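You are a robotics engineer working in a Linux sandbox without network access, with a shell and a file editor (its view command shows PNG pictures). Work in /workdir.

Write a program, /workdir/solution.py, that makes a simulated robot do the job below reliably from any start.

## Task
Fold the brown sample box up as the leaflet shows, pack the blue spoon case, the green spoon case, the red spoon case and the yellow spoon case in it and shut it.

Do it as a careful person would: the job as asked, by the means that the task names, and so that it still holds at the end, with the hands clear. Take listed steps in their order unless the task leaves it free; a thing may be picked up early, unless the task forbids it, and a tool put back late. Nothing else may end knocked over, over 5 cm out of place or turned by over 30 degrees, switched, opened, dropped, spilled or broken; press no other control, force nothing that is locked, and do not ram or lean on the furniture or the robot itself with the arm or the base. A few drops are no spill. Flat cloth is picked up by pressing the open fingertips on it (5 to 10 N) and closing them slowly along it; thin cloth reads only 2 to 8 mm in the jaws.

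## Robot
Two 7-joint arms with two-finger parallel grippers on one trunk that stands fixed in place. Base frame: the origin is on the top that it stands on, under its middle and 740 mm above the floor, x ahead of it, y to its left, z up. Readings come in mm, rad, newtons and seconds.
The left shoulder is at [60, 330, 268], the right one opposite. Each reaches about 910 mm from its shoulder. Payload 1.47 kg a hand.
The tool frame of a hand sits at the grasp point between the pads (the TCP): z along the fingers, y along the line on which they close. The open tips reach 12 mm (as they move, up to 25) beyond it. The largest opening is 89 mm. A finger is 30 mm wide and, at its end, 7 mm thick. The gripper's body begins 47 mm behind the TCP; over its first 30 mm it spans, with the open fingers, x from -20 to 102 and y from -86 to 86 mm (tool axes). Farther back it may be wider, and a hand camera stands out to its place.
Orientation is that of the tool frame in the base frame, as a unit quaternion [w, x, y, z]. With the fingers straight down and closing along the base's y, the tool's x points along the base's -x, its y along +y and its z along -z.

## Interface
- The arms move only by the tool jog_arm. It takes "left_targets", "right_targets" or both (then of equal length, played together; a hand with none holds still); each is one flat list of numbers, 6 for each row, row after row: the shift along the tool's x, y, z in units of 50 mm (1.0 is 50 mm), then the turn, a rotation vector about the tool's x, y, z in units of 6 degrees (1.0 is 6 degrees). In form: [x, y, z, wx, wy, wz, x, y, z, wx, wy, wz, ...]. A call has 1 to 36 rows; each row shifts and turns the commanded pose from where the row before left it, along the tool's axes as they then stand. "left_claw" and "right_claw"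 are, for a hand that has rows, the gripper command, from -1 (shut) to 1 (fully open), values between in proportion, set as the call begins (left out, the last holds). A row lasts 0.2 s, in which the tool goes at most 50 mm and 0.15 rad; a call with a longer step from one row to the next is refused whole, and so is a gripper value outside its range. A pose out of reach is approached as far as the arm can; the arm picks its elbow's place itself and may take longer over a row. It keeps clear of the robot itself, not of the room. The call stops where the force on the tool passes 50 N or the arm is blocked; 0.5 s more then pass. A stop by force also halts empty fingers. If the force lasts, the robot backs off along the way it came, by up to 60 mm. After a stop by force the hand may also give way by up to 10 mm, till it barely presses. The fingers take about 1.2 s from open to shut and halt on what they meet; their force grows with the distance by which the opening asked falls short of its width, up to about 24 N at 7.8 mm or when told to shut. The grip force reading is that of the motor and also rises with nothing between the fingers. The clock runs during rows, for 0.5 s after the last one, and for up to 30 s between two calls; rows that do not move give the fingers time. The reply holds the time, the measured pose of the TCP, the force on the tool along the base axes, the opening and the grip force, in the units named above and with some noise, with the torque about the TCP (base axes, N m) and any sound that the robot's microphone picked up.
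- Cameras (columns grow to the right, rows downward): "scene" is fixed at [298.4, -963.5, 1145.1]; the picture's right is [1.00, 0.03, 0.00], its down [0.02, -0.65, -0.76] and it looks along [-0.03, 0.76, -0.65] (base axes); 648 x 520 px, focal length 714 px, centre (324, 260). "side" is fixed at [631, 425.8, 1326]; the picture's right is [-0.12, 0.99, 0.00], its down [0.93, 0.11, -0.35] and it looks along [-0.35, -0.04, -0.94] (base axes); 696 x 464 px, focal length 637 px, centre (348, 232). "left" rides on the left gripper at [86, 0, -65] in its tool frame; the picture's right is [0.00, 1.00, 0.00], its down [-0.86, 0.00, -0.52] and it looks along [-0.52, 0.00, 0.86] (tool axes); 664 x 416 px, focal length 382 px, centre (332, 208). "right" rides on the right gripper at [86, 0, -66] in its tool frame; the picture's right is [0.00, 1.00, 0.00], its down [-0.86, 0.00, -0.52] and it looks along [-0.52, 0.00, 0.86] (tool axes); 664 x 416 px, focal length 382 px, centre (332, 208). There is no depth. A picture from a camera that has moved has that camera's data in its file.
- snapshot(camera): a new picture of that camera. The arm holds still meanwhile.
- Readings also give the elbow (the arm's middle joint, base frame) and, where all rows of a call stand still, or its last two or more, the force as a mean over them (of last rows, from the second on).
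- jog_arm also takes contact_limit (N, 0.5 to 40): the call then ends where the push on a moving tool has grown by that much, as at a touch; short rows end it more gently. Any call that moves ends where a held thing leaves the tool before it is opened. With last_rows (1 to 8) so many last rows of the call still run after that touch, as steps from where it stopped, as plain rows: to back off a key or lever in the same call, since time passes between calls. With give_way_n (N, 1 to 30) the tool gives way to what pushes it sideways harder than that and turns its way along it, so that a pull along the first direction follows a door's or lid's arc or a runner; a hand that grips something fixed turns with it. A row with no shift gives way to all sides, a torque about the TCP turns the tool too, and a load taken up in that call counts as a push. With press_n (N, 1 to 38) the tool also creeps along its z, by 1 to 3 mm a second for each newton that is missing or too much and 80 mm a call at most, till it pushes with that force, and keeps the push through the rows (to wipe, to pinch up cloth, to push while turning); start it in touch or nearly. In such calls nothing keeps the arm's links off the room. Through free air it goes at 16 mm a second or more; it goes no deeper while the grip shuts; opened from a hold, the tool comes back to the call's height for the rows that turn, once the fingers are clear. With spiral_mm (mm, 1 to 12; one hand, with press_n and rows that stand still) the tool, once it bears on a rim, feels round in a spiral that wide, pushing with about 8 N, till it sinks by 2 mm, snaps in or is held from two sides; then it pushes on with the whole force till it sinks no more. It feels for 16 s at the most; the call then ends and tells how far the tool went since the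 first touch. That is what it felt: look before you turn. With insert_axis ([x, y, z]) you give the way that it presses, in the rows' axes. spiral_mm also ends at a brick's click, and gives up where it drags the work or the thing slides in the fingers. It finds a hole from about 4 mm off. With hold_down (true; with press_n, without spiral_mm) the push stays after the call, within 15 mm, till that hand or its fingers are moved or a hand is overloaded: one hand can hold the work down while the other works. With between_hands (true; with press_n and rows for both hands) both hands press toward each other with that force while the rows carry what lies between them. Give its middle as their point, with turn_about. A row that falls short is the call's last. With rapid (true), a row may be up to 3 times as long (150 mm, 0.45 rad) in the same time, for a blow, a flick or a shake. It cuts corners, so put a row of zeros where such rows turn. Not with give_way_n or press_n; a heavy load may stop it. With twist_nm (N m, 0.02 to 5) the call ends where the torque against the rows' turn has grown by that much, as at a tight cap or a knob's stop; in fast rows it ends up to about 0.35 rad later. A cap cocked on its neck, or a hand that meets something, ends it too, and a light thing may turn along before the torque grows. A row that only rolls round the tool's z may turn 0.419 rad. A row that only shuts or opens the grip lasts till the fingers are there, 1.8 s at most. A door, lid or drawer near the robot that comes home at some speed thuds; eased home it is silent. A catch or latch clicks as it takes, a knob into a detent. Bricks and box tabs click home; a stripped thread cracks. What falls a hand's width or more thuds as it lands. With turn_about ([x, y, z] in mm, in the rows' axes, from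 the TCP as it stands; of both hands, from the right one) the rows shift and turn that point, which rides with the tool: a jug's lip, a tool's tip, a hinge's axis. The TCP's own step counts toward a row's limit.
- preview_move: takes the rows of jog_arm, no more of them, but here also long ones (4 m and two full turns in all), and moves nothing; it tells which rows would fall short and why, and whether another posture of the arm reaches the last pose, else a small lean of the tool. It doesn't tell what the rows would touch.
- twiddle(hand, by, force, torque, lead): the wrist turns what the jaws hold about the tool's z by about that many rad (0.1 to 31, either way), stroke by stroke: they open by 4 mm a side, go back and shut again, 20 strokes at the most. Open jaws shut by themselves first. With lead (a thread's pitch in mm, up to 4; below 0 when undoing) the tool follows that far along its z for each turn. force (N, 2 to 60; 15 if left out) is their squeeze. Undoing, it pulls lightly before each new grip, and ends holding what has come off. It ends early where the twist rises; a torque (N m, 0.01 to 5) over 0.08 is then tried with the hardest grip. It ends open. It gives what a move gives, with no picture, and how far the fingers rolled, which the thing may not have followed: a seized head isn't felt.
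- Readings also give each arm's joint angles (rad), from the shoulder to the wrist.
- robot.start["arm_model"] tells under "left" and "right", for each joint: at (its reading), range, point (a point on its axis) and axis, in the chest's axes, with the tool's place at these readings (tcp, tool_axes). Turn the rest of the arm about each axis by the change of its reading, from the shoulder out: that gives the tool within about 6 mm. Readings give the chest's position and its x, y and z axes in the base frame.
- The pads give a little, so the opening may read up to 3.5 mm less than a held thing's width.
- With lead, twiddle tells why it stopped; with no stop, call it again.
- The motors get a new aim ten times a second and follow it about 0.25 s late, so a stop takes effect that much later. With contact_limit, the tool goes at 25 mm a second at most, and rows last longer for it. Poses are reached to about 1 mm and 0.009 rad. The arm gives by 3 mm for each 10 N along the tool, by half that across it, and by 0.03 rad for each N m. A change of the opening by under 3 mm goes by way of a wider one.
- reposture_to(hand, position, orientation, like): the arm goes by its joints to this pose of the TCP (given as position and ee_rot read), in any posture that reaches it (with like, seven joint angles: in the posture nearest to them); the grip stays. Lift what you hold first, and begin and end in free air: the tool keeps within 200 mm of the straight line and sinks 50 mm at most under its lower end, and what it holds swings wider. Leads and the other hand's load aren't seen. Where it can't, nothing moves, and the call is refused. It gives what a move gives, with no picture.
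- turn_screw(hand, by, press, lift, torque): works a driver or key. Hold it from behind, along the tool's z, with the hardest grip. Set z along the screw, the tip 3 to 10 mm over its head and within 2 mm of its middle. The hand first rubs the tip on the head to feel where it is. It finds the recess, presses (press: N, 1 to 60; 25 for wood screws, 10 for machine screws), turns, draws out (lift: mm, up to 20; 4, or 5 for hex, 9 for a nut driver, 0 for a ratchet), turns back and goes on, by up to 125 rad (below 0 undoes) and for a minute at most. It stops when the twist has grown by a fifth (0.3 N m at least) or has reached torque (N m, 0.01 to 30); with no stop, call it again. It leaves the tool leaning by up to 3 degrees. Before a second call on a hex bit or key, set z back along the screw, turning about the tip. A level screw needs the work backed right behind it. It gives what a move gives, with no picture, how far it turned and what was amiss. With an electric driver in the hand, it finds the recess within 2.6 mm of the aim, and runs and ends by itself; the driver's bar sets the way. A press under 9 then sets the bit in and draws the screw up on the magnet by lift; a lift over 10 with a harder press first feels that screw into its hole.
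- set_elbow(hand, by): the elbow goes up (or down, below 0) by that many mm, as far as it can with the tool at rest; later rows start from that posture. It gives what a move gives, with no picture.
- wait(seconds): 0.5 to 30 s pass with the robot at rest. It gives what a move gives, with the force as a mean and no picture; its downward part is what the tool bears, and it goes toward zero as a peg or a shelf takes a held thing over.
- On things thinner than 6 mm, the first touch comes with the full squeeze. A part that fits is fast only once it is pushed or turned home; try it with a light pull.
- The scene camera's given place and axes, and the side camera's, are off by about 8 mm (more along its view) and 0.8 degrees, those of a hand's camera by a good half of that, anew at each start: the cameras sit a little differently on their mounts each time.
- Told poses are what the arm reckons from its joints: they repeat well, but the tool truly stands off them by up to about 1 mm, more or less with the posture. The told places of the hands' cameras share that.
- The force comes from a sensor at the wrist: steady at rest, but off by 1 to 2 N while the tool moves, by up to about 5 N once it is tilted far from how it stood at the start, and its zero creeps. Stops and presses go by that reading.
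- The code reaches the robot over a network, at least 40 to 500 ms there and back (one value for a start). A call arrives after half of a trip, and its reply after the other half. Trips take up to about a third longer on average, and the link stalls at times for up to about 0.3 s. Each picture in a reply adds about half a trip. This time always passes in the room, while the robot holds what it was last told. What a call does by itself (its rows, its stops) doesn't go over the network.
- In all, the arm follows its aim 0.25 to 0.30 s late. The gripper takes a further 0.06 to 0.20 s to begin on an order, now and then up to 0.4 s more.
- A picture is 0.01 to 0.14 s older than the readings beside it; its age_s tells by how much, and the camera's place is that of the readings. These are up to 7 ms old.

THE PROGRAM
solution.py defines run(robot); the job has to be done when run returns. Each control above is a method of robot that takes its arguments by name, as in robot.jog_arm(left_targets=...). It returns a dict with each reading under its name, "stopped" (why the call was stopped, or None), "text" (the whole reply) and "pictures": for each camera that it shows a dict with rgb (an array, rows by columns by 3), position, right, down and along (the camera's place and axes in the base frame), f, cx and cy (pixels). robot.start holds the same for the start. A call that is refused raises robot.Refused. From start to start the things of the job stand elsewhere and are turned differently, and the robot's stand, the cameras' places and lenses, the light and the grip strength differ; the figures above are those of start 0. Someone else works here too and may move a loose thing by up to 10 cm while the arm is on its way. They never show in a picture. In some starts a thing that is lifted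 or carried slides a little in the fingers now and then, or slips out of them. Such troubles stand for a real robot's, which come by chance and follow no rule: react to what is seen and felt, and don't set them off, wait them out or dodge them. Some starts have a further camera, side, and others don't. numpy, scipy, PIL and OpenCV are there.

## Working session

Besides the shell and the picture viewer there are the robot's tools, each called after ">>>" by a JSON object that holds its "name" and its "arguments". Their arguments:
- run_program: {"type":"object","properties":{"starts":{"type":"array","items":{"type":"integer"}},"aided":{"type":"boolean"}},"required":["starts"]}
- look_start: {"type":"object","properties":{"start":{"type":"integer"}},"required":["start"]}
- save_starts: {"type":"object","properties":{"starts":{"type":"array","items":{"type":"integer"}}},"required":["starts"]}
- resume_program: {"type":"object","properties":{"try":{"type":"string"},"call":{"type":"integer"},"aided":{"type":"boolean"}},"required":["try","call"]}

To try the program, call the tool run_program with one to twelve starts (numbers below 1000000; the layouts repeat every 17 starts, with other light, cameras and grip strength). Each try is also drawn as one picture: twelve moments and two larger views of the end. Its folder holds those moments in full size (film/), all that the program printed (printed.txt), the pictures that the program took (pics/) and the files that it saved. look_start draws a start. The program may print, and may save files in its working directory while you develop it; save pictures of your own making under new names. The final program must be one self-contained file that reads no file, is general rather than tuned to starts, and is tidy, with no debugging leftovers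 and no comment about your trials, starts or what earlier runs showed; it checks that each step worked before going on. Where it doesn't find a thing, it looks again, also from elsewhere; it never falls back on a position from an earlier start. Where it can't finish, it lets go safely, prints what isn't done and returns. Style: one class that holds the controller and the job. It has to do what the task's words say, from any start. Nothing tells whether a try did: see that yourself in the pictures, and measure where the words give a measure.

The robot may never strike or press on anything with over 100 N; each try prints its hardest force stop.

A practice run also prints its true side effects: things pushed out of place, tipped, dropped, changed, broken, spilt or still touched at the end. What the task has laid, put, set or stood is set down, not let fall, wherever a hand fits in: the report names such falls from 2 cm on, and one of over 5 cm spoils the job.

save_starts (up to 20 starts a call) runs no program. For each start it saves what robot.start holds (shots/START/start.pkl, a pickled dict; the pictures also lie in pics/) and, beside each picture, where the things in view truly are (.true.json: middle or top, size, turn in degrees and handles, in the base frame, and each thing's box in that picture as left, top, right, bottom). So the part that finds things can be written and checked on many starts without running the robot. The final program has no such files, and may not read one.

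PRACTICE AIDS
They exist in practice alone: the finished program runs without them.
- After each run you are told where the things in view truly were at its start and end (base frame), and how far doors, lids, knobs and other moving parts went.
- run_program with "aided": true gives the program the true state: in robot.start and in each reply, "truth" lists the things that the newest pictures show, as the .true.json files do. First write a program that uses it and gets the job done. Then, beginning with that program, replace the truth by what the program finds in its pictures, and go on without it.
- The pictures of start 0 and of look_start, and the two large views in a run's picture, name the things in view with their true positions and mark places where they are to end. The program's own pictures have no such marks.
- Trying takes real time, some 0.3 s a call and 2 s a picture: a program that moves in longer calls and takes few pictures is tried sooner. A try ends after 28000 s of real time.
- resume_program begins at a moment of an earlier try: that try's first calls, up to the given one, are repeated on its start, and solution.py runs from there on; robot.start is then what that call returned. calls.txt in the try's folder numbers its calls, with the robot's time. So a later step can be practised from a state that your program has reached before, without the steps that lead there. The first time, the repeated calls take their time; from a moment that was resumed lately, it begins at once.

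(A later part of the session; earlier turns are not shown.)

```bash
cd /workdir && cat src/e_plan.py src/g_job.py src/h_run.py
```

```text
    # ------------------------------------------------------------------ the ways to do each step

    def steps(self):
        """What is still to do, in its order: a name, a function for its stances and one that does it."""
        creases = [(self.crease_stances, self.crease)]
        steps = [*itertools.product(['left side', 'right side'], creases),
                 *itertools.product([name for name in PANELS if 'ear' in name], [(self.ear_stances, self.tuck_ear)]),
                 ('front wall', (self.front_stances, self.roll_front)),
                 *itertools.product(['left wing', 'right wing', 'flap'], creases),
                 *itertools.product(HUES, [(self.case_stances, self.pack)]),
                 ('back wall', (self.back_stances, self.raise_back)),
                 ('lid', (self.lid_stances, self.shut_lid))]
        return [(name, *functions) for name, functions in steps if name not in self.done]

    def crease_stances(self, name):
        _, crease, out, corners = PANELS[name]
        along, length = np.cross(UP, out), ((corners - np.array(crease)) @ out[:2]).max()
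        ways = []
        for shift in (0,) if 'wing' in name else (0, -32, 32):
            origin = np.r_[crease, 0] + along * shift
            for camera, other in itertools.product((along, -along), repeat=2):
                at = upright(origin, out, camera)
                hold = holding(origin - out * (114 if name == 'flap' else 140), -out, other)
                ways.append(stance([at(length + 14, 0), at(-28, 8)], [hold], at=at, out=out, length=length))
        return ways

    def ear_stances(self, name):
        _, crease, out, _ = PANELS[name]
        side = V * np.sign(crease[1])
        sweep = []
        for angle in np.linspace(-50, 165, 18):
            face = out * sin(angle) + side * cos(angle)
            sweep.append(out * 63.5 + side * 91.5 + UP * 16 + 36 * (out * cos(angle) - side * sin(angle))
                         + face * (1.5 + 15 * abs(face[0]) + 12 * abs(face[1])))
        return [stance([tip_pose(point, -UP, camera) for point in sweep[::5] + sweep[-1:]],
                       [holding(U * shift - side * 50, -side, other)], path=[tip_pose(p, -UP, camera) for p in sweep])
                for shift in (0, -25, 25) for camera, other in itertools.product((U, -U), repeat=2)]

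    def front_stances(self, name):
        ways = []
        for side in (V, -V):
            edge, at = upright(113.5 * U + 15 * side, U, side), upright(30 * side, U, side)
            ways.append(stance([edge(66, 0), at(167, 110), at(56, 8)], [holding(-25 * U - 48 * side, -U, -side)],
                               gaps=(40, 0), edge=edge, at=at))
        return ways

    def grasps(self, colour):
        """For each hand, the most upright ways to take a case by its width: the case's place and the pose in its frame."""
        found, least = [], {}
        for lean, tilt, turn, hand in itertools.product((0, 15, -15, 28, -28, 40, -40), (0, 8, -8), (0, 180), HANDS):
            case, tips = self.cases[colour] + UP * turn, (-8 * sin(lean), 0, GRASP_HEIGHT + 15 * abs(sin(lean)))
            held, taken = (tip_pose(tips, leaning(U, lean) + V * sin(a), U, CASE_WIDTH) for a in (0, tilt))
            pose, slant = placed(case, taken), abs(lean) + abs(tilt)
            room = self.room(hand, *stack([pose, self.approach(pose), above(pose, HOVER)]), GRASP_GAP, LINK_BALLS)
            if room.min() > 0 and slant <= least.setdefault(hand, slant):
                found.append((hand, case, taken, held))
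        return found

    @staticmethod
    def approach(grasp):
        return above(moved(grasp, -90 * grasp[1][:, 2]), HOVER)

    def case_stances(self, name):
        ways = []
        space = norm((SLOTS[:, None] - np.reshape(self.packed, (-1, 3))) * (1, .7, 0)).min(1, initial=48)
        for hand, case, taken, held in self.grasps(name):
            for slot, turn in itertools.product(SLOTS[space == space.max()], (90, -90)):
                pose = placed(slot + UP * turn, moved(held, -UP))
                if pose[1][1, 2] * slot[1] > -5:
                    ways.append(stance([pose], gaps=(44, 0), hands=[hand], case=case, taken=taken, slot=slot))
        return ways

    def back_stances(self, name):
        ways, flap = [], np.clip(self.folds.get('flap', 70), 60, 80)
        for camera, other in itertools.product((V, -V), repeat=2):
            pinch = [tip_pose(LID_PIVOT + 169.5 * rising(angle) + 14 * rising(flap + .9 * angle),
                              leaning(U, flap + .9 * angle - 90), camera) for angle in range(0, 46, 5)]
            push = [pushing(LID_PIVOT + (169 - angle / 12) * rising(angle), 30 - max(0, angle - 50) / 2, camera, 25)
                    for angle in [12, *range(20, 96, 5)]]
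            ways.append(stance([pinch[0], pinch[-1], moved(push[0], -32 * U), push[8], push[-1]],
                               [tip_pose(PINCH, -UP, other)], gaps=(24, 24), pinch=pinch, push=push))
        return ways

    def lid_stances(self, name):
        def stop(u, z):
            pose = tip_pose((u, 0, z), leaning(U, 22), U, 80)
            return moved(pose, 15 * pose[1][:, 0])

        ways = []
        for camera in (V, -V):
            def press(lid, u=3.5, camera=camera):
                pose = tip_pose((u, 0, 48.5 + ((u + 66.5) * cos(lid) + 1.5) / sin(lid)), leaning(-U, 30), camera, 84)
                return moved(pose, -42 * rising(150))

            push = []
            for angle in np.linspace(16, 68, 14):
                share = np.clip((2 * angle - 60) / 50, 0, 1)
                low = pushing(lid_end(angle, angle), 30, camera, 27, 84)
                high = pushing(lid_end(angle, angle) - 36.5 * rising(2 * angle) + 1.5 * rising(2 * angle - 90), 30, camera, 0, 84)
                push.append(moved(low, share * (high[0] - low[0])))
            ways.append(stance([moved(push[0], -20 * U), push[7], press(90)], [stop(81, 33.5), stop(92, 98), stop(53, 68)],
                               gaps=(84, 80), push=push, press=press, stop=stop))
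        return ways

    # ------------------------------------------------------------------ where a step can be done

    def arm_at(self, hand, poses, gap, places):
        """For each place of the box: the least margin of an arm that comes down and passes these poses, and its balls."""
        poses = [above(poses[0], HOVER), *poses]
        points, turns = stack(poses)
        points = spread(places, points)
        turns = (yaw(places[:, 2])[:, None] @ turns).reshape(-1, 3, 3)
        links, joints, margin = self.posture(hand, points.reshape(-1, 3), turns, np.tile(np.arange(len(poses)) > 1, len(places)))
        balls = self.balls(hand, links, gap)
        margin = np.minimum(margin, self.clearance(hand, balls)).reshape(points.shape[:2])
        margin = np.where(points[..., 2] < 32, np.minimum(margin, self.support(points) - 10), margin).min(1)
        joints = joints.reshape(*points.shape[:2], 7)
        margin[np.any((abs(joints - joints[:, :1])[..., 6] > 3) & (joints[..., 5] > .3), axis=1)] = -99
        return margin, balls.reshape(*points.shape[:2], *balls.shape[1:])

    def leeway(self, name, ways, places, enough=25):
        """The margin of each way and hand for a step at each place of the box, till one has enough; and those options."""
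        options = [(way, hand) for way in ways for hand in way.hands]
        margins = np.full((len(options) + 1, len(places)), -99.0)
        limit = np.minimum(self.support(places) - 60, 40)
        if family(name):
            points = spread(places, edges(self.folds, family(name)))
            limit = np.min([limit, self.off_robot(points).min(1), self.off_things(points).min(1) - 2], axis=0)
        for row, (way, hand) in zip(margins, options):
            left = np.flatnonzero((limit > 0) & (margins.max(0) < enough))
            if len(left):
                margin, mine = self.arm_at(hand, way.work, way.gaps[0], places[left])
                keep = margin > 0
                left, margin, mine = left[keep], np.minimum(margin, limit[left])[keep], mine[keep]
            if len(left) and way.hold:
                held, theirs = self.arm_at(OTHER[hand], way.hold, way.gaps[1], places[left])
                margin = np.minimum(margin, held)
                for k in np.flatnonzero(margin > 0):
                    apart = self.apart(mine[k], theirs[k], hands=False)
                    margin[k] = min(margin[k], apart[:2, 0].min(), apart[:, 1:].min())
            if len(left):
                row[left] = margin
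        return margins, options

    def is_barred(self, places):
        """Which places are near one where the step in hand has failed."""
        offs = places[:, None] - np.reshape(self.barred, (-1, 3))
        return np.any(np.hypot(norm(offs[..., :2]), 2 * wrap(offs[..., 2])) < 55, axis=1)

    def off_robot(self, points):
        """How far points, and what lies under them, stay from the arms' feet and from the pole."""
        pole = norm(points[..., :2] - np.clip(points[..., :1], -25, 35) * (points[..., 2:] > 52) * (1, 0)) - 50
        return np.minimum(self.off_feet(points * (1, 1, 0)), pole)

    def off_things(self, points):
        cells = np.moveaxis((points - MAP_CORNER)[..., :2] / CELL, -1, 0)
        return ndimage.map_coordinates(self.ground, cells, order=1, mode='nearest')

    # ------------------------------------------------------------------ moving the box

    def handles(self):
        """Poses in which a hand can move the box: a pinch of a standing wall or, while there is none, a press."""
        if 'front wall' in self.done:
            return [tip_pose(PINCH + V * shift, -UP, camera) for camera in (V, -V) for shift in (-32, 32)]
        poses = []
        for name in [name for name in CREASED if name in self.done][:2]:
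            _, crease, out, _ = PANELS[name]
            point, along = np.r_[crease, 18] + 24 * cos(self.folds[name]) * out, np.cross(UP, out)
            poses += [tip_pose(point + along * shift, -UP, camera) for camera in (along, -along)
                      for shift in ((0,) if 'wing' in name else (-32, 32))]
        return poses or [tip_pose((u, v, CARD), -UP, camera, DRAG_GAP) for camera in (U, -U, V, -V)
                         for u, v in ((0, 0), (-165, 0), (25, 55), (25, -55))]

    def way_out(self, places, shape, failed):
        """The costs and the predecessors of ways from the box's place; layer 0 is for a box that is let go."""
        here = np.argmin(norm(places - self.place))
        outline = np.r_[edges(self.folds, spacing=30), [0 * U, -175 * U]]
        points = spread(places, outline)
        gaps = np.array([self.off_things(points).min(1) - 12, self.support(points).min(1) / 2 + 50,
                         self.off_robot(points[:, outline[:, 2] > 15]).min(1, initial=99) - 8])
        allowed = np.all(gaps > np.minimum(gaps[:, [here]] - 3, 0), axis=0)
        toll = 1 + np.maximum(20 - gaps, 0).sum(0) / 6 + np.maximum(-self.off_robot(points).min(1), 0) / 25
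        grips = list(itertools.product(HANDS, self.handles()))
        layers = np.zeros((len(grips) + 1, len(places)), bool)
        layers[0] = allowed
        for layer, (hand, pose) in zip(layers[1:], grips):
            layer[allowed] = self.arm_at(hand, [pose], 24 if self.done else DRAG_GAP, places[allowed])[0] > 2
        layers[failed, here] = False
        nodes = np.arange(layers.size).reshape(layers.shape)
        links = [(*pair, np.full(layer.sum(), 200.0)) for layer, own in zip(layers[1:], nodes[1:])
                 for pair in itertools.permutations((nodes[0][layer], own[layer]))]
        cells = np.arange(len(places)).reshape(shape)
        for step in set(itertools.product((-1, 0, 1), repeat=3)) - {(0, 0, 0)}:
            onward = np.roll(cells, step, (0, 1, 2)).ravel()
            length = norm((places[onward] - places)[:, :2])
            layer, start = np.nonzero(layers[1:] & layers[1:, onward] & (length < 50) & (shape[2] > abs(step[2])))
            cost = np.hypot(length[start], 30 * step[2]) * np.maximum(toll[start], toll[onward[start]])
            links.append((nodes[layer + 1, start], nodes[layer + 1, onward[start]], cost))
        first, second, cost = map(np.concatenate, zip(*links))
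        graph = sparse.csr_matrix((cost, (first, second)), (layers.size, layers.size))
        costs, before = dijkstra(graph, indices=here, return_predecessors=True)
        return costs[:len(places)] + 60 * toll, before, grips

    def opening(self, steps):
        """The steps with the first crease in front to which the flat blank can be brought."""
        for name in sorted(CREASED, key=lambda name: self.tries[name] // 3):
            order = sorted(steps, key=lambda step: step[0] != name)
            with suppress(Trouble):
                if self.leeway(name, order[0][1](name), self.place[None])[0].max() > 0 or self.plan_move(order):
                    return order
        raise Trouble('there is no place for the flat box where a crease can be reached')

    def plan_move(self, steps, failed=()):
        """A way to where most of the next steps can be done: its first grip and leg, and whether that leg is all."""
        x, y, angle = self.place
        turns = np.arange(0, 360 if self.done else 1, 10)  # a press cannot turn the flat blank
        places = grid(np.arange(x % 25 - 50, 600, 25), np.arange(y % 25 - 675, 675, 25), angle + turns)
        shape, places = places.shape[:3], places.reshape(-1, 3)
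        costs, before, grips = self.way_out(places, shape, list(failed))
        goals = np.flatnonzero(np.isfinite(costs) & (before[:len(places)] >= 0) & ~self.is_barred(places))
        least = np.full(len(places), 25.0)
        for number, (name, stances, _) in enumerate(steps):
            margin = self.leeway(name, stances(name), places[goals])[0].max(0)
            needed = 8 if number or not (margin > 1).any() else min(8, margin.max() - 1)
            if not (margin > needed).any():
                if not number:
                    raise Trouble('there is no place for the box where the %s can be reached' % name)
                break
            least[goals] = np.minimum(least[goals], margin)
            goals = goals[margin > needed]
        way = [goals[np.argmin(costs[goals] - 40 * least[goals])]]
        while before[way[0]] >= 0:
            way.insert(0, before[way[0]])
        layer = way[1] // len(places)
        leg = places[[node % len(places) for node in itertools.takewhile(lambda n: n // len(places) == layer, way[1:])]]
        leg[:, 2] = np.unwrap(leg[:, 2], period=360)
        leg[1:-1] = (leg[:-2] + 2 * leg[1:-1] + leg[2:]) / 4
        return layer, *grips[layer - 1], leg, len(leg) == len(way) - 2

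    # ------------------------------------------------------------------ the job

    def survey(self):
        """Look round the table, find the box and the cases, and map what else stands there."""
        self.grip(dict.fromkeys(HANDS, 0))
        triples = []
        for hand, gain in self.views(AREA):
            triples.append(self.stereo(hand))
            if gain < .05 or len(triples) > 7:
                break
        shots = [triple[0] for triple in triples]
        self.balance(shots)
        if self.search(shots) < .4:
            self.find_box()
        self.fit(shots, reaches=(24, 12, 6))
        self.spot_cases(shots, HUES)
        self.map_room(triples)
        self.map_room(triples + self.calibrate(shots))
        self.find_cases(set(HUES) - set(self.spot_cases(shots, HUES)))

    def calibrate(self, shots=()):
        """Find how each hand's camera sits from pictures of the box from several sides; gives those pictures."""
        outline = spread(self.place, edges(self.folds)) * (1, 1, 0)
        triples = [self.stereo(hand) for hand in HANDS
                   for _, gain in itertools.islice(self.views(outline, [hand], again=.5), 2) if gain > .25]
        own = [triple[0] for triple in triples]
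        share = self.fit([*shots, *own], list(self.folds), (12, 12, 6, 4), calibrate=True)
        self.calibrated = len(own) == 4 and share > .6
        return triples

    def loose(self):
        """The creases whose angles the box's silhouette tells."""
        held = ROLLED if self.folds.get('inner wall', 0) > 80 else ()
        return [name for name, angle in self.folds.items() if name not in held and not ('ear' in name and angle > 70)]

    def lid_height(self):
        return lid_end(self.folds.get('back wall', 0), self.folds.get('lid', 0))[2]

    def look(self, hands, states=({},), strides=(), **options):
        """Fit the box to new pictures, in the best of some states of its creases; raises if it is not seen there."""
        shots, known = [self.snap(hand) for hand in hands], (self.place, self.folds)
        self.scan(shots, states, strides)
        if self.fit(shots, self.loose(), **options) < (.55 if strides else .45):
            self.place, self.folds = known
            raise Trouble('the box is not where it was')

    def confirm(self, hands, slack=10.0):
        """Make sure that the box has stayed in its place, as far as these hands' cameras show it."""
        place = self.place
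        if self.lid_height() > 60:
            self.overlook(hands)
        self.look(hands, doubt=1.0, slack=slack, reaches=(12, 6, 4) if slack > 5 else (6, 4))
        if norm((self.place - place) * (1, 1, 2)) > 15:
            raise Trouble('the box has moved')

    def locate(self, hands=HANDS, states=()):
        """Find the box again after it may have moved."""
        states = [{}, *states, *outcomes('back wall') * bool(self.lid_height() > 60)]
        self.overlook(hands)
        try:
            self.look(hands, states, STRIDES, reaches=(24, 12, 6, 4))
        except Trouble:
            self.find_box(states)

    def find_box(self, states=({},)):
        """Look for the box from where the hands are, then from elsewhere."""
        place, folds, shots = self.place, self.folds, []
        near = [self.discs(spread(place, edges(folds, spacing=80)) * (1, 1, 0), 60)] if self.calibrated else []
        for hand, _ in itertools.chain([(hand, 0) for hand in HANDS],
                                       *(itertools.islice(self.views(area), 5) for area in [*near, AREA])):
            shots = shots[-3:] + [self.snap(hand)]
            if len(shots) > 1 and self.search(shots) > .3:
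                found = []
                for self.place in [place] * len(near) + [self.place + UP * turn for turn in (0, 90, 180, 270)]:
                    self.folds = folds
                    found.append((self.scan(shots, states, STRIDES) * (1 if found else 1.03), self.place, self.folds))
                _, self.place, self.folds = max(found, key=lambda option: option[0])
                if self.fit(shots, self.loose(), (24, 12, 6, 4)) > .6:
                    return
            self.place, self.folds = place, folds
        raise Trouble('the box is nowhere to be seen')

    def find_cases(self, colours):
        """Look for cases, first round the others and then all over the table."""
        near = [self.discs(np.array(list(self.cases.values())) * (1, 1, 0), 80)] if self.cases else []
        views = itertools.chain(*(itertools.islice(self.views(area), count) for area, count in zip([*near, AREA], (4, 9))))
        while colours:
            hand, _ = next(views, (None, 0))
            if not hand:
                break
            colours = colours - set(self.spot_cases([self.snap(hand)], colours))
        if colours - set(self.cases):
            raise Trouble('a case is nowhere to be seen: ' + ', '.join(colours))

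    def attempt(self, steps):
        """Do the next step in the way that has most room, or move the box where there is none."""
        name, stances, act = steps[0]
        self.find_cases(set(HUES) - set(self.cases) - self.done)
        if name in HUES and self.note_packed(name):
            return
        for _ in range(4):
            margins, options = self.leeway(name, stances(name), self.place[None], enough=99)
            ranked = sorted((self.effort(*option) - 4 * min(margin, 20), number)
                            for number, (margin, option) in enumerate(zip(margins[:, 0], options)) if margin > 0)
            if ranked and not self.is_barred(self.place[None])[0]:
                for _, number in np.roll(ranked[:4], -(self.tries[name] // 2), axis=0):
                    with suppress(NoWay):
                        return act(name, *options[int(number)])
                self.barred.append(self.place)
            self.move_box(steps)
            if not self.calibrated:
                self.calibrate()
        raise Trouble('the box does not come to a place where the %s can be reached' % name)

    def effort(self, way, hand):
        """How far the arms have to turn to take up a stance."""
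        return sum(5 * abs(self.posture(name, *stack([placed(self.place, poses[0])]))[1][0] - self.joints(name)).sum()
                   for name, poses in ((hand, way.work), (OTHER[hand], way.hold)) if poses)

    def withdraw(self):
        """Let go and rise, whatever the hands were doing; a hand that holds the box down goes last."""
        for hand in sorted(HANDS, key=lambda hand: -self.gap(hand)):
            with suppress(Trouble):
                if 1 < self.gap(hand) < 45 and self.aim[hand][0][2] < HOVER - 1:
                    self.grip({hand: self.gap(hand) + 16})
                self.let_go([hand])

    def run(self):
        try:
            self.survey()
            while steps := self.steps():
                steps = steps if self.done else self.opening(steps)
                name = steps[0][0]
                try:
                    self.attempt(steps)
                    self.barred = []
                except Trouble as trouble:
                    self.tries[name] += 1
                    if self.tries[name] > 7:
                        raise
                    print('Trying the %s again: %s.' % (name, trouble))
                    self.withdraw()
                    self.locate(HANDS, outcomes(name) + outcomes(self.steps()[0][0]) * (name == 'back wall'))
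                    self.barred = [self.place] if self.tries[name] == 4 else []
            print('The box is folded, packed and shut.')
        except Trouble as trouble:
            print('Not done: %s (%s).' % (', '.join(step[0] for step in self.steps()), trouble))
        self.withdraw()


def run(robot):
    Job(robot).run()
```

```bash
cd /workdir && cat src/f_ops.py
```

```text
    def move_box(self, steps):
        """Slide the box, leg by leg, to a place that suits the next steps."""
        failed = []
        for _ in range(10):
            layer, hand, pose, leg, last = self.plan_move(steps, failed)
            self.grip(dict.fromkeys(HANDS, 0))
            try:
                self.travel({hand: placed(self.place, above(pose, HOVER))}, [placed(place, above(pose, z)) for place in leg[::-2] for z in (0, HOVER)])
            except NoWay:
                failed.append(layer)
                continue
            self.confirm([hand])
            (self.slide if self.done else self.drag)(hand, pose, leg)
            last, failed = last and norm(self.place - leg[-1]) < 1, []
            self.let_go()
            self.locate([hand])
            if last:
                break

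    def slide(self, hand, pose, leg):
        """Pinch a wall and lead the box through these places, as far as the elbow keeps its posture."""
        self.pinch(hand, pose, 6 if 'front wall' in self.done else 1.5)
        pose = moved(pose, UP)
        for first in range(1, len(leg), 3):
            self.jog({hand: [placed(place, pose) for place in leg[first:first + 3]]}, step=14)
            self.place = leg[first:first + 3][-1]
            if norm(self.force(hand)[:2]) > 12:
                raise Trouble('the box is stuck')
            if self.gap(hand) < 1:
                raise Trouble('the box has slipped out of the fingers')
            if norm(self.posture(hand, *stack([self.aim[hand]]))[0][3][0] - self.last[hand + '_elbow']) > 130:
                break

    def drag(self, hand, pose, leg):
        """Press the open fingers on the flat blank and draw it a stretch along these places; it lags behind them."""
        self.grip({hand: DRAG_GAP})
        self.press(hand, pose, 11)
        with suppress(Trouble):  # fingers that catch only end this stretch
            for first in range(1, min(len(leg), 7), 2):
                pose = moved(pose, UP * (self.aim[hand][0] - pose[0]))
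                self.jog({hand: [placed(place, pose) for place in leg[first:first + 2]]}, step=14, limit=22)
                self.place = leg[first:first + 2][-1]
                self.bear(hand, 11)

    # ------------------------------------------------------------------ touching the box

    def begin(self, way, hand):
        """Bring both hands over their first poses and make sure of the box's place."""
        self.grip(dict.fromkeys(HANDS, 0))
        self.travel({name: placed(self.place, above(poses[0], HOVER))
                     for name, poses in ((hand, way.work), (OTHER[hand], way.hold))})
        self.confirm(HANDS)

    def descend(self, hand, *poses):
        """Come straight down to a pose and go on through any further ones; a touch on the way stops the hand."""
        self.go(hand, [above(poses[0], self.aim[hand][0][2]), above(poses[0], min(HOVER, self.aim[hand][0][2]))])
        self.tare(hand)
        self.go(hand, poses, step=5, limit=7)

    def bear(self, hand, newtons):
        """Bring the downward push of a hand to about this force."""
        for _ in range(9):
            missing = newtons - self.force(hand)[2]
            if -8 < missing < 3:
                return
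            self.nudge(hand, -UP * np.clip(missing / 4, -3, 4), step=1)
        raise Trouble('the %s hand finds nothing to press on' % hand)

    def press(self, hand, pose, newtons):
        self.descend(hand, moved(pose, 7 * UP))
        self.go(hand, [moved(pose, UP)], step=1)
        self.bear(hand, newtons)

    def pinch(self, hand, pose, thickness):
        """Take hold of standing card that is at least this thick."""
        self.grip({hand: 24})
        self.descend(hand, moved(pose, -32 * pose[1][:, 2]), pose)
        self.grip({hand: 0})
        if not thickness < self.gap(hand) < thickness + 8:
            raise Trouble('the %s hand has not got the card' % hand)

    def let_go(self, hands=HANDS):
        """Open a pinch, ease off a press and rise."""
        low = [hand for hand in hands if self.aim[hand][0][2] < HOVER - 1]
        self.grip({hand: 24 for hand in hands if 1 < self.gap(hand) < 18})
        if low:
            self.jog({hand: [moved(self.aim[hand], -10 * self.aim[hand][1][:, 2])] for hand in low}, step=5)
            self.rise(low)

    def catch_edge(self, hand, at, out, length, angle, newtons):
        """Set the fingertips on the table beside a low panel and push them against its edge."""
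        self.descend(hand, at(length + 12, 4))
        self.go(hand, [at(length + 12, -.6)], step=.8)
        for _ in range(3):
            if self.force(hand)[2] < 1:
                self.nudge(hand, -.6 * UP)
        self.nudge(hand, -(6.5 + length * (1 - cos(angle))) * out, step=1)
        for _ in range(7):
            missing = newtons - self.force(hand) @ out
            if missing > 1.5:
                self.nudge(hand, -out * min(3, missing / 3), step=.5)

    def leave_edge(self, hand, at, out, length):
        self.nudge(hand, 10 * (out + UP))
        self.go(hand, [at(length + 14, 45)])

    def prise(self, hand, at, out, length, resting):
        """Catch the edge of a low panel by friction and bend it half way up."""
        for newtons in (12, 14, 10):
            self.catch_edge(hand, at, out, length, resting, newtons)
            angles = [resting] + [angle for angle in (9, 20, 34, 50) if angle > resting + 4]
            for angle, goal in zip(angles, angles[1:]):
                start, edge = self.aim[hand], [out * cos(a) + UP * sin(a) for a in np.linspace(angle, goal, 6)]
                push = self.force(hand) @ edge[0]
                if push < 1.5:
                    break
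                inward = np.clip((newtons - push) / 4, -1.5, 1.5) * edge[0]
                self.jog({hand: [moved(start, yaw(self.place[2]) @ (length * (edge[k] - edge[0]) - inward * k / 5))
                                 for k in range(1, 6)]})
            else:
                return
            self.leave_edge(hand, at, out, length)
            resting = angle / 5
        raise Trouble('the edge slips off the fingers')

    def settle(self, name, least):
        """Rise, see how a crease stands, and note its step as done if it is bent far enough."""
        self.let_go()
        if name in ('back wall', 'lid'):
            self.overlook()
        self.look(HANDS, outcomes(name))
        if self.folds[name] < least:
            raise Trouble('the %s stands at only %.0f degrees' % (name, self.folds[name]))
        self.done.add(name)

    # ------------------------------------------------------------------ the steps

    def crease(self, name, way, hand):
        """Lift a side, a wing or the flap and fold it right over, so that it springs back to upright."""
        at, length = way.at, way.length
        self.begin(way, hand)
        self.press(OTHER[hand], way.hold[0], 27)
        self.confirm([hand], slack=3)
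        if self.folds.get(name, 0) < 40:
            self.prise(hand, at, way.out, length, max(0, self.folds.get(name, 0)))
        else:
            self.go(hand, [at(length + 14, 45), at(length + 14, 20)])
        radius, last = (33, 171) if 'side' in name else (28, 168 if 'wing' in name else 152)
        path = [at(length * cos(a) + 8, .6 * length + 1) for a in (60, 70, 80)]
        path += [at(radius * cos(a) + 1.5 * sin(a) + 6.5 * min(1, (180 - a) / 30), 1.5 + radius * sin(a) - 1.5 * cos(a))
                 for a in np.linspace(90, last, 10)]
        self.go(hand, path, step=6, rest=1)
        self.nudge(hand, 60 * UP, step=15)
        self.settle(name, 58 if name == 'flap' else 65)

    def tuck_ear(self, name, way, hand):
        """Sweep an ear round into the box, so that it springs back to square."""
        self.begin(way, hand)
        self.press(OTHER[hand], way.hold[0], 20)
        self.confirm([hand], slack=3)
        self.descend(hand, way.path[0])
        self.go(hand, way.path[1:], rest=SETTING if 'back' in name else 1)
        self.go(hand, way.path[-2:-10:-2])
        self.settle(name, 55)

    def roll_front(self, name, way, hand):
        """Stand the front wall up, roll its top over the ears, pinch the inner wall home and press its tabs in."""
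        at, clicks = way.at, self.clicks
        self.begin(way, hand)
        self.press(OTHER[hand], way.hold[0], 25)
        self.confirm([hand], slack=3)
        if self.folds.get(name, 0) < 15:
            self.lift_front(hand, way)
        over = [at(90.5 + 33 * cos(a), 48.5 + 33 * sin(a)) for a in range(100, 161, 15)]
        if self.folds[name] < 70:
            self.go(hand, [at(167, 110), at(167, 58)], gap=40)
            self.go(hand, [at(127, 68), at(97, 78), *over], step=6)
        else:
            self.go(hand, [above(over[-1], HOVER), over[-1]], gap=40, step=20)
        for _ in range(3):
            for gap, u, height in ((40, 55, 50), (40, 52, 38), (40, 51, 28), (34, 52, 20), (29, 54, 14), (29, 55, 6)):
                self.bear(OTHER[hand], 25)
                self.steer(hand, at(u, height), gap=gap, step=3)
            # The inner wall's edge has to ride over the floor, so the shutting fingers draw it up a little.
            for u, height in ((61, 5), (64, 8), (66, 11), (67, 15), (67, 20), (66, 26)):
                if self.gap(hand) > 12:
                    self.go(hand, [at(u, height)], gap=0, step=2, rest=3)
            thickness = self.gap(hand)
            self.grip({hand: 24 if thickness < 12 else 40})
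            if thickness < 12:
                break
        if not 6 < thickness < 12:
            raise Trouble('the front wall is %.0f mm thick' % thickness)
        self.folds.update(ROLLED)
        self.let_go([hand])
        self.grip({hand: 0})
        self.confirm([hand], slack=6)
        self.press(hand, at(63.5, 52), 30)
        self.settle(name, 80)
        if self.clicks == clicks and self.tries[name] < 2:
            self.done.remove(name)
            raise Trouble('the tabs did not click home')

    def lift_front(self, hand, way):
        """Prise the inner wall's edge up, take it and bend the front wall once, so that it stays off the table."""
        at = way.at
        self.prise(hand, way.edge, U, 52, 0)
        self.leave_edge(hand, way.edge, U, 52)
        self.go(hand, [at(149, 40)], gap=60, rest=4)
        self.descend(hand, at(149, 1.5))
        self.go(hand, [at(135, 2), at(116, 8)], step=5)
        self.go(hand, [at(116, 14)], gap=0, rest=5)
        if self.gap(hand) < 1.5:
            raise Trouble('the inner wall did not lift')
        self.go(hand, [at(68 + 48 * cos(a), 14 + 47 * sin(a)) for a in range(10, 91, 10)], step=5)
        self.go(hand, [at(72, 70)], gap=40, rest=3)
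        self.go(hand, [at(85, 110)])
        self.folds.update({'front wall': 25.0, 'wall top': 20.0, 'inner wall': 0.0})

    def pack(self, colour, way, hand):
        """Take a case and set it down in its place in the box."""
        self.grip(dict.fromkeys(HANDS, 0))
        self.travel({hand: self.approach(placed(way.case, way.taken))}, [placed(way.case, way.taken)])
        self.grip({hand: GRASP_GAP})
        if not self.spot_cases([self.snap(hand)], [colour]):
            del self.cases[colour]
            raise Trouble('the %s case is not where it was' % colour)
        shift = self.cases[colour] - way.case
        shift[2] = wrap(shift[2], 180)
        if abs(shift).max() > 12:
            raise Trouble('the %s case has moved' % colour)
        grasp = placed(way.case + shift, way.taken)
        self.jog({hand: [self.approach(grasp), moved(grasp, -30 * grasp[1][:, 2])]}, step=20)
        self.jog({hand: [grasp]}, step=5, limit=7)
        self.grip({hand: 0})
        del self.cases[colour]
        if not 14 < self.gap(hand) < 41:
            self.grip({hand: GRASP_GAP})
            raise Trouble('the %s case is not in the fingers' % colour)
        self.load[hand] = 12.0
        try:
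            self.rise([hand])
            self.travel({hand: placed(self.place, above(way.work[0], HOVER))}, [placed(self.place, way.work[0])])
            self.confirm([hand])
            self.set_down(hand, placed(self.place, way.work[0]))
        except Trouble:
            if self.gap(hand) > 10:
                self.rise([hand])
                self.travel({hand: above(grasp, HOVER)})
                self.set_down(hand, grasp)
            raise
        finally:
            self.load[hand] = 0.0
        self.rise([hand])
        self.cases[colour] = spread(self.place, way.slot[None])[0] + UP * (self.place[2] + 90)
        self.spot_cases([self.snap(hand)], [colour])
        if not self.note_packed(colour):
            raise Trouble('the %s case lies outside the box' % colour)

    def note_packed(self, colour):
        """Note a case as packed if it lies within the box's walls."""
        spot = (self.cases[colour] - self.place) * (1, 1, 0) @ yaw(self.place[2])
        if 'front wall' in self.done and -58 < spot[0] < 50 and abs(spot[1]) < 80:
            self.packed.append(spot)
            self.done.add(colour)
        return colour in self.done

    def set_down(self, hand, pose):
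        """Lower the held case till it stands, and open the fingers a little."""
        if self.gap(hand) < 10:
            raise Trouble('the case has slipped out')
        self.jog({hand: [above(pose, self.aim[hand][0][2])]})
        try:
            self.jog({hand: [moved(pose, -UP)]}, step=5, limit=6)
        except Trouble:
            if self.gap(hand) < 10 or self.aim[hand][0][2] > pose[0][2] + (22 if self.packed else 12):
                raise
        self.grip({hand: self.gap(hand) + 8})

    def raise_back(self, name, way, hand):
        """Lift the lid by its flap, then push it up till the back wall stands, which creases both."""
        self.begin(way, hand)
        self.pinch(OTHER[hand], way.hold[0], 6)
        self.confirm([hand], slack=3)
        if self.lid_height() < 25:
            self.done.remove('flap')  # it has to be creased anew if it cannot be taken
            self.pinch(hand, way.pinch[0], 1.5)
            self.done.add('flap')
            self.go(hand, way.pinch[1:] + way.pinch[-2:3:-1], step=10)
            self.grip({hand: 30})
            self.jog({hand: [moved(self.aim[hand], -56 * self.aim[hand][1][:, 2])]})
            self.folds.update({'back wall': 7.0, 'lid': 8.0})
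        self.go(hand, [above(way.work[2], 135)], gap=0)
        self.descend(hand, way.work[2])
        self.go(hand, way.push, step=10)
        self.go(hand, [moved(pose, -3 * U) for pose in way.push[-4:4:-2]])
        self.nudge(hand, -40 * U)
        self.settle(name, 18)

    def shut_lid(self, name, way, hand):
        """Push the lid over against a hand that stops the box, tuck the flap in with that hand and press the lid home."""
        other, press, stop = OTHER[hand], way.press, way.stop
        self.begin(way, hand)
        self.grip({hand: 84, other: 80})
        self.descend(other, way.hold[0])
        self.go(other, [stop(69, 33.5)], step=5)
        self.descend(hand, way.work[0])
        self.go(hand, way.push, step=10)
        self.go(hand, [press(55, -15), press(62, -5), press(68)], step=5)
        self.go(other, [stop(92, 35), stop(92, 98), stop(76, 93)], step=10)
        self.go(other, [stop(67, 80), stop(59, 73), stop(53, 68)], step=3)
        self.go(hand, [press(76)], step=1.5, limit=12)
        self.go(other, [stop(80, 72), stop(90, 85)], step=8)
        for angle in (80, 84, 87, 89):
            self.go(hand, [press(angle)], step=1.5)
            if self.force(hand)[2] > 12:
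                raise Trouble('the lid jams at %d degrees' % angle)
        self.bear(hand, 15)
        self.last = self.robot.wait(seconds=5)
        self.nudge(hand, 12 * UP - 2 * U, step=2)
        self.nudge(hand, 40 * UP - 20 * U, step=6)
        self.settle(name, 84)
```

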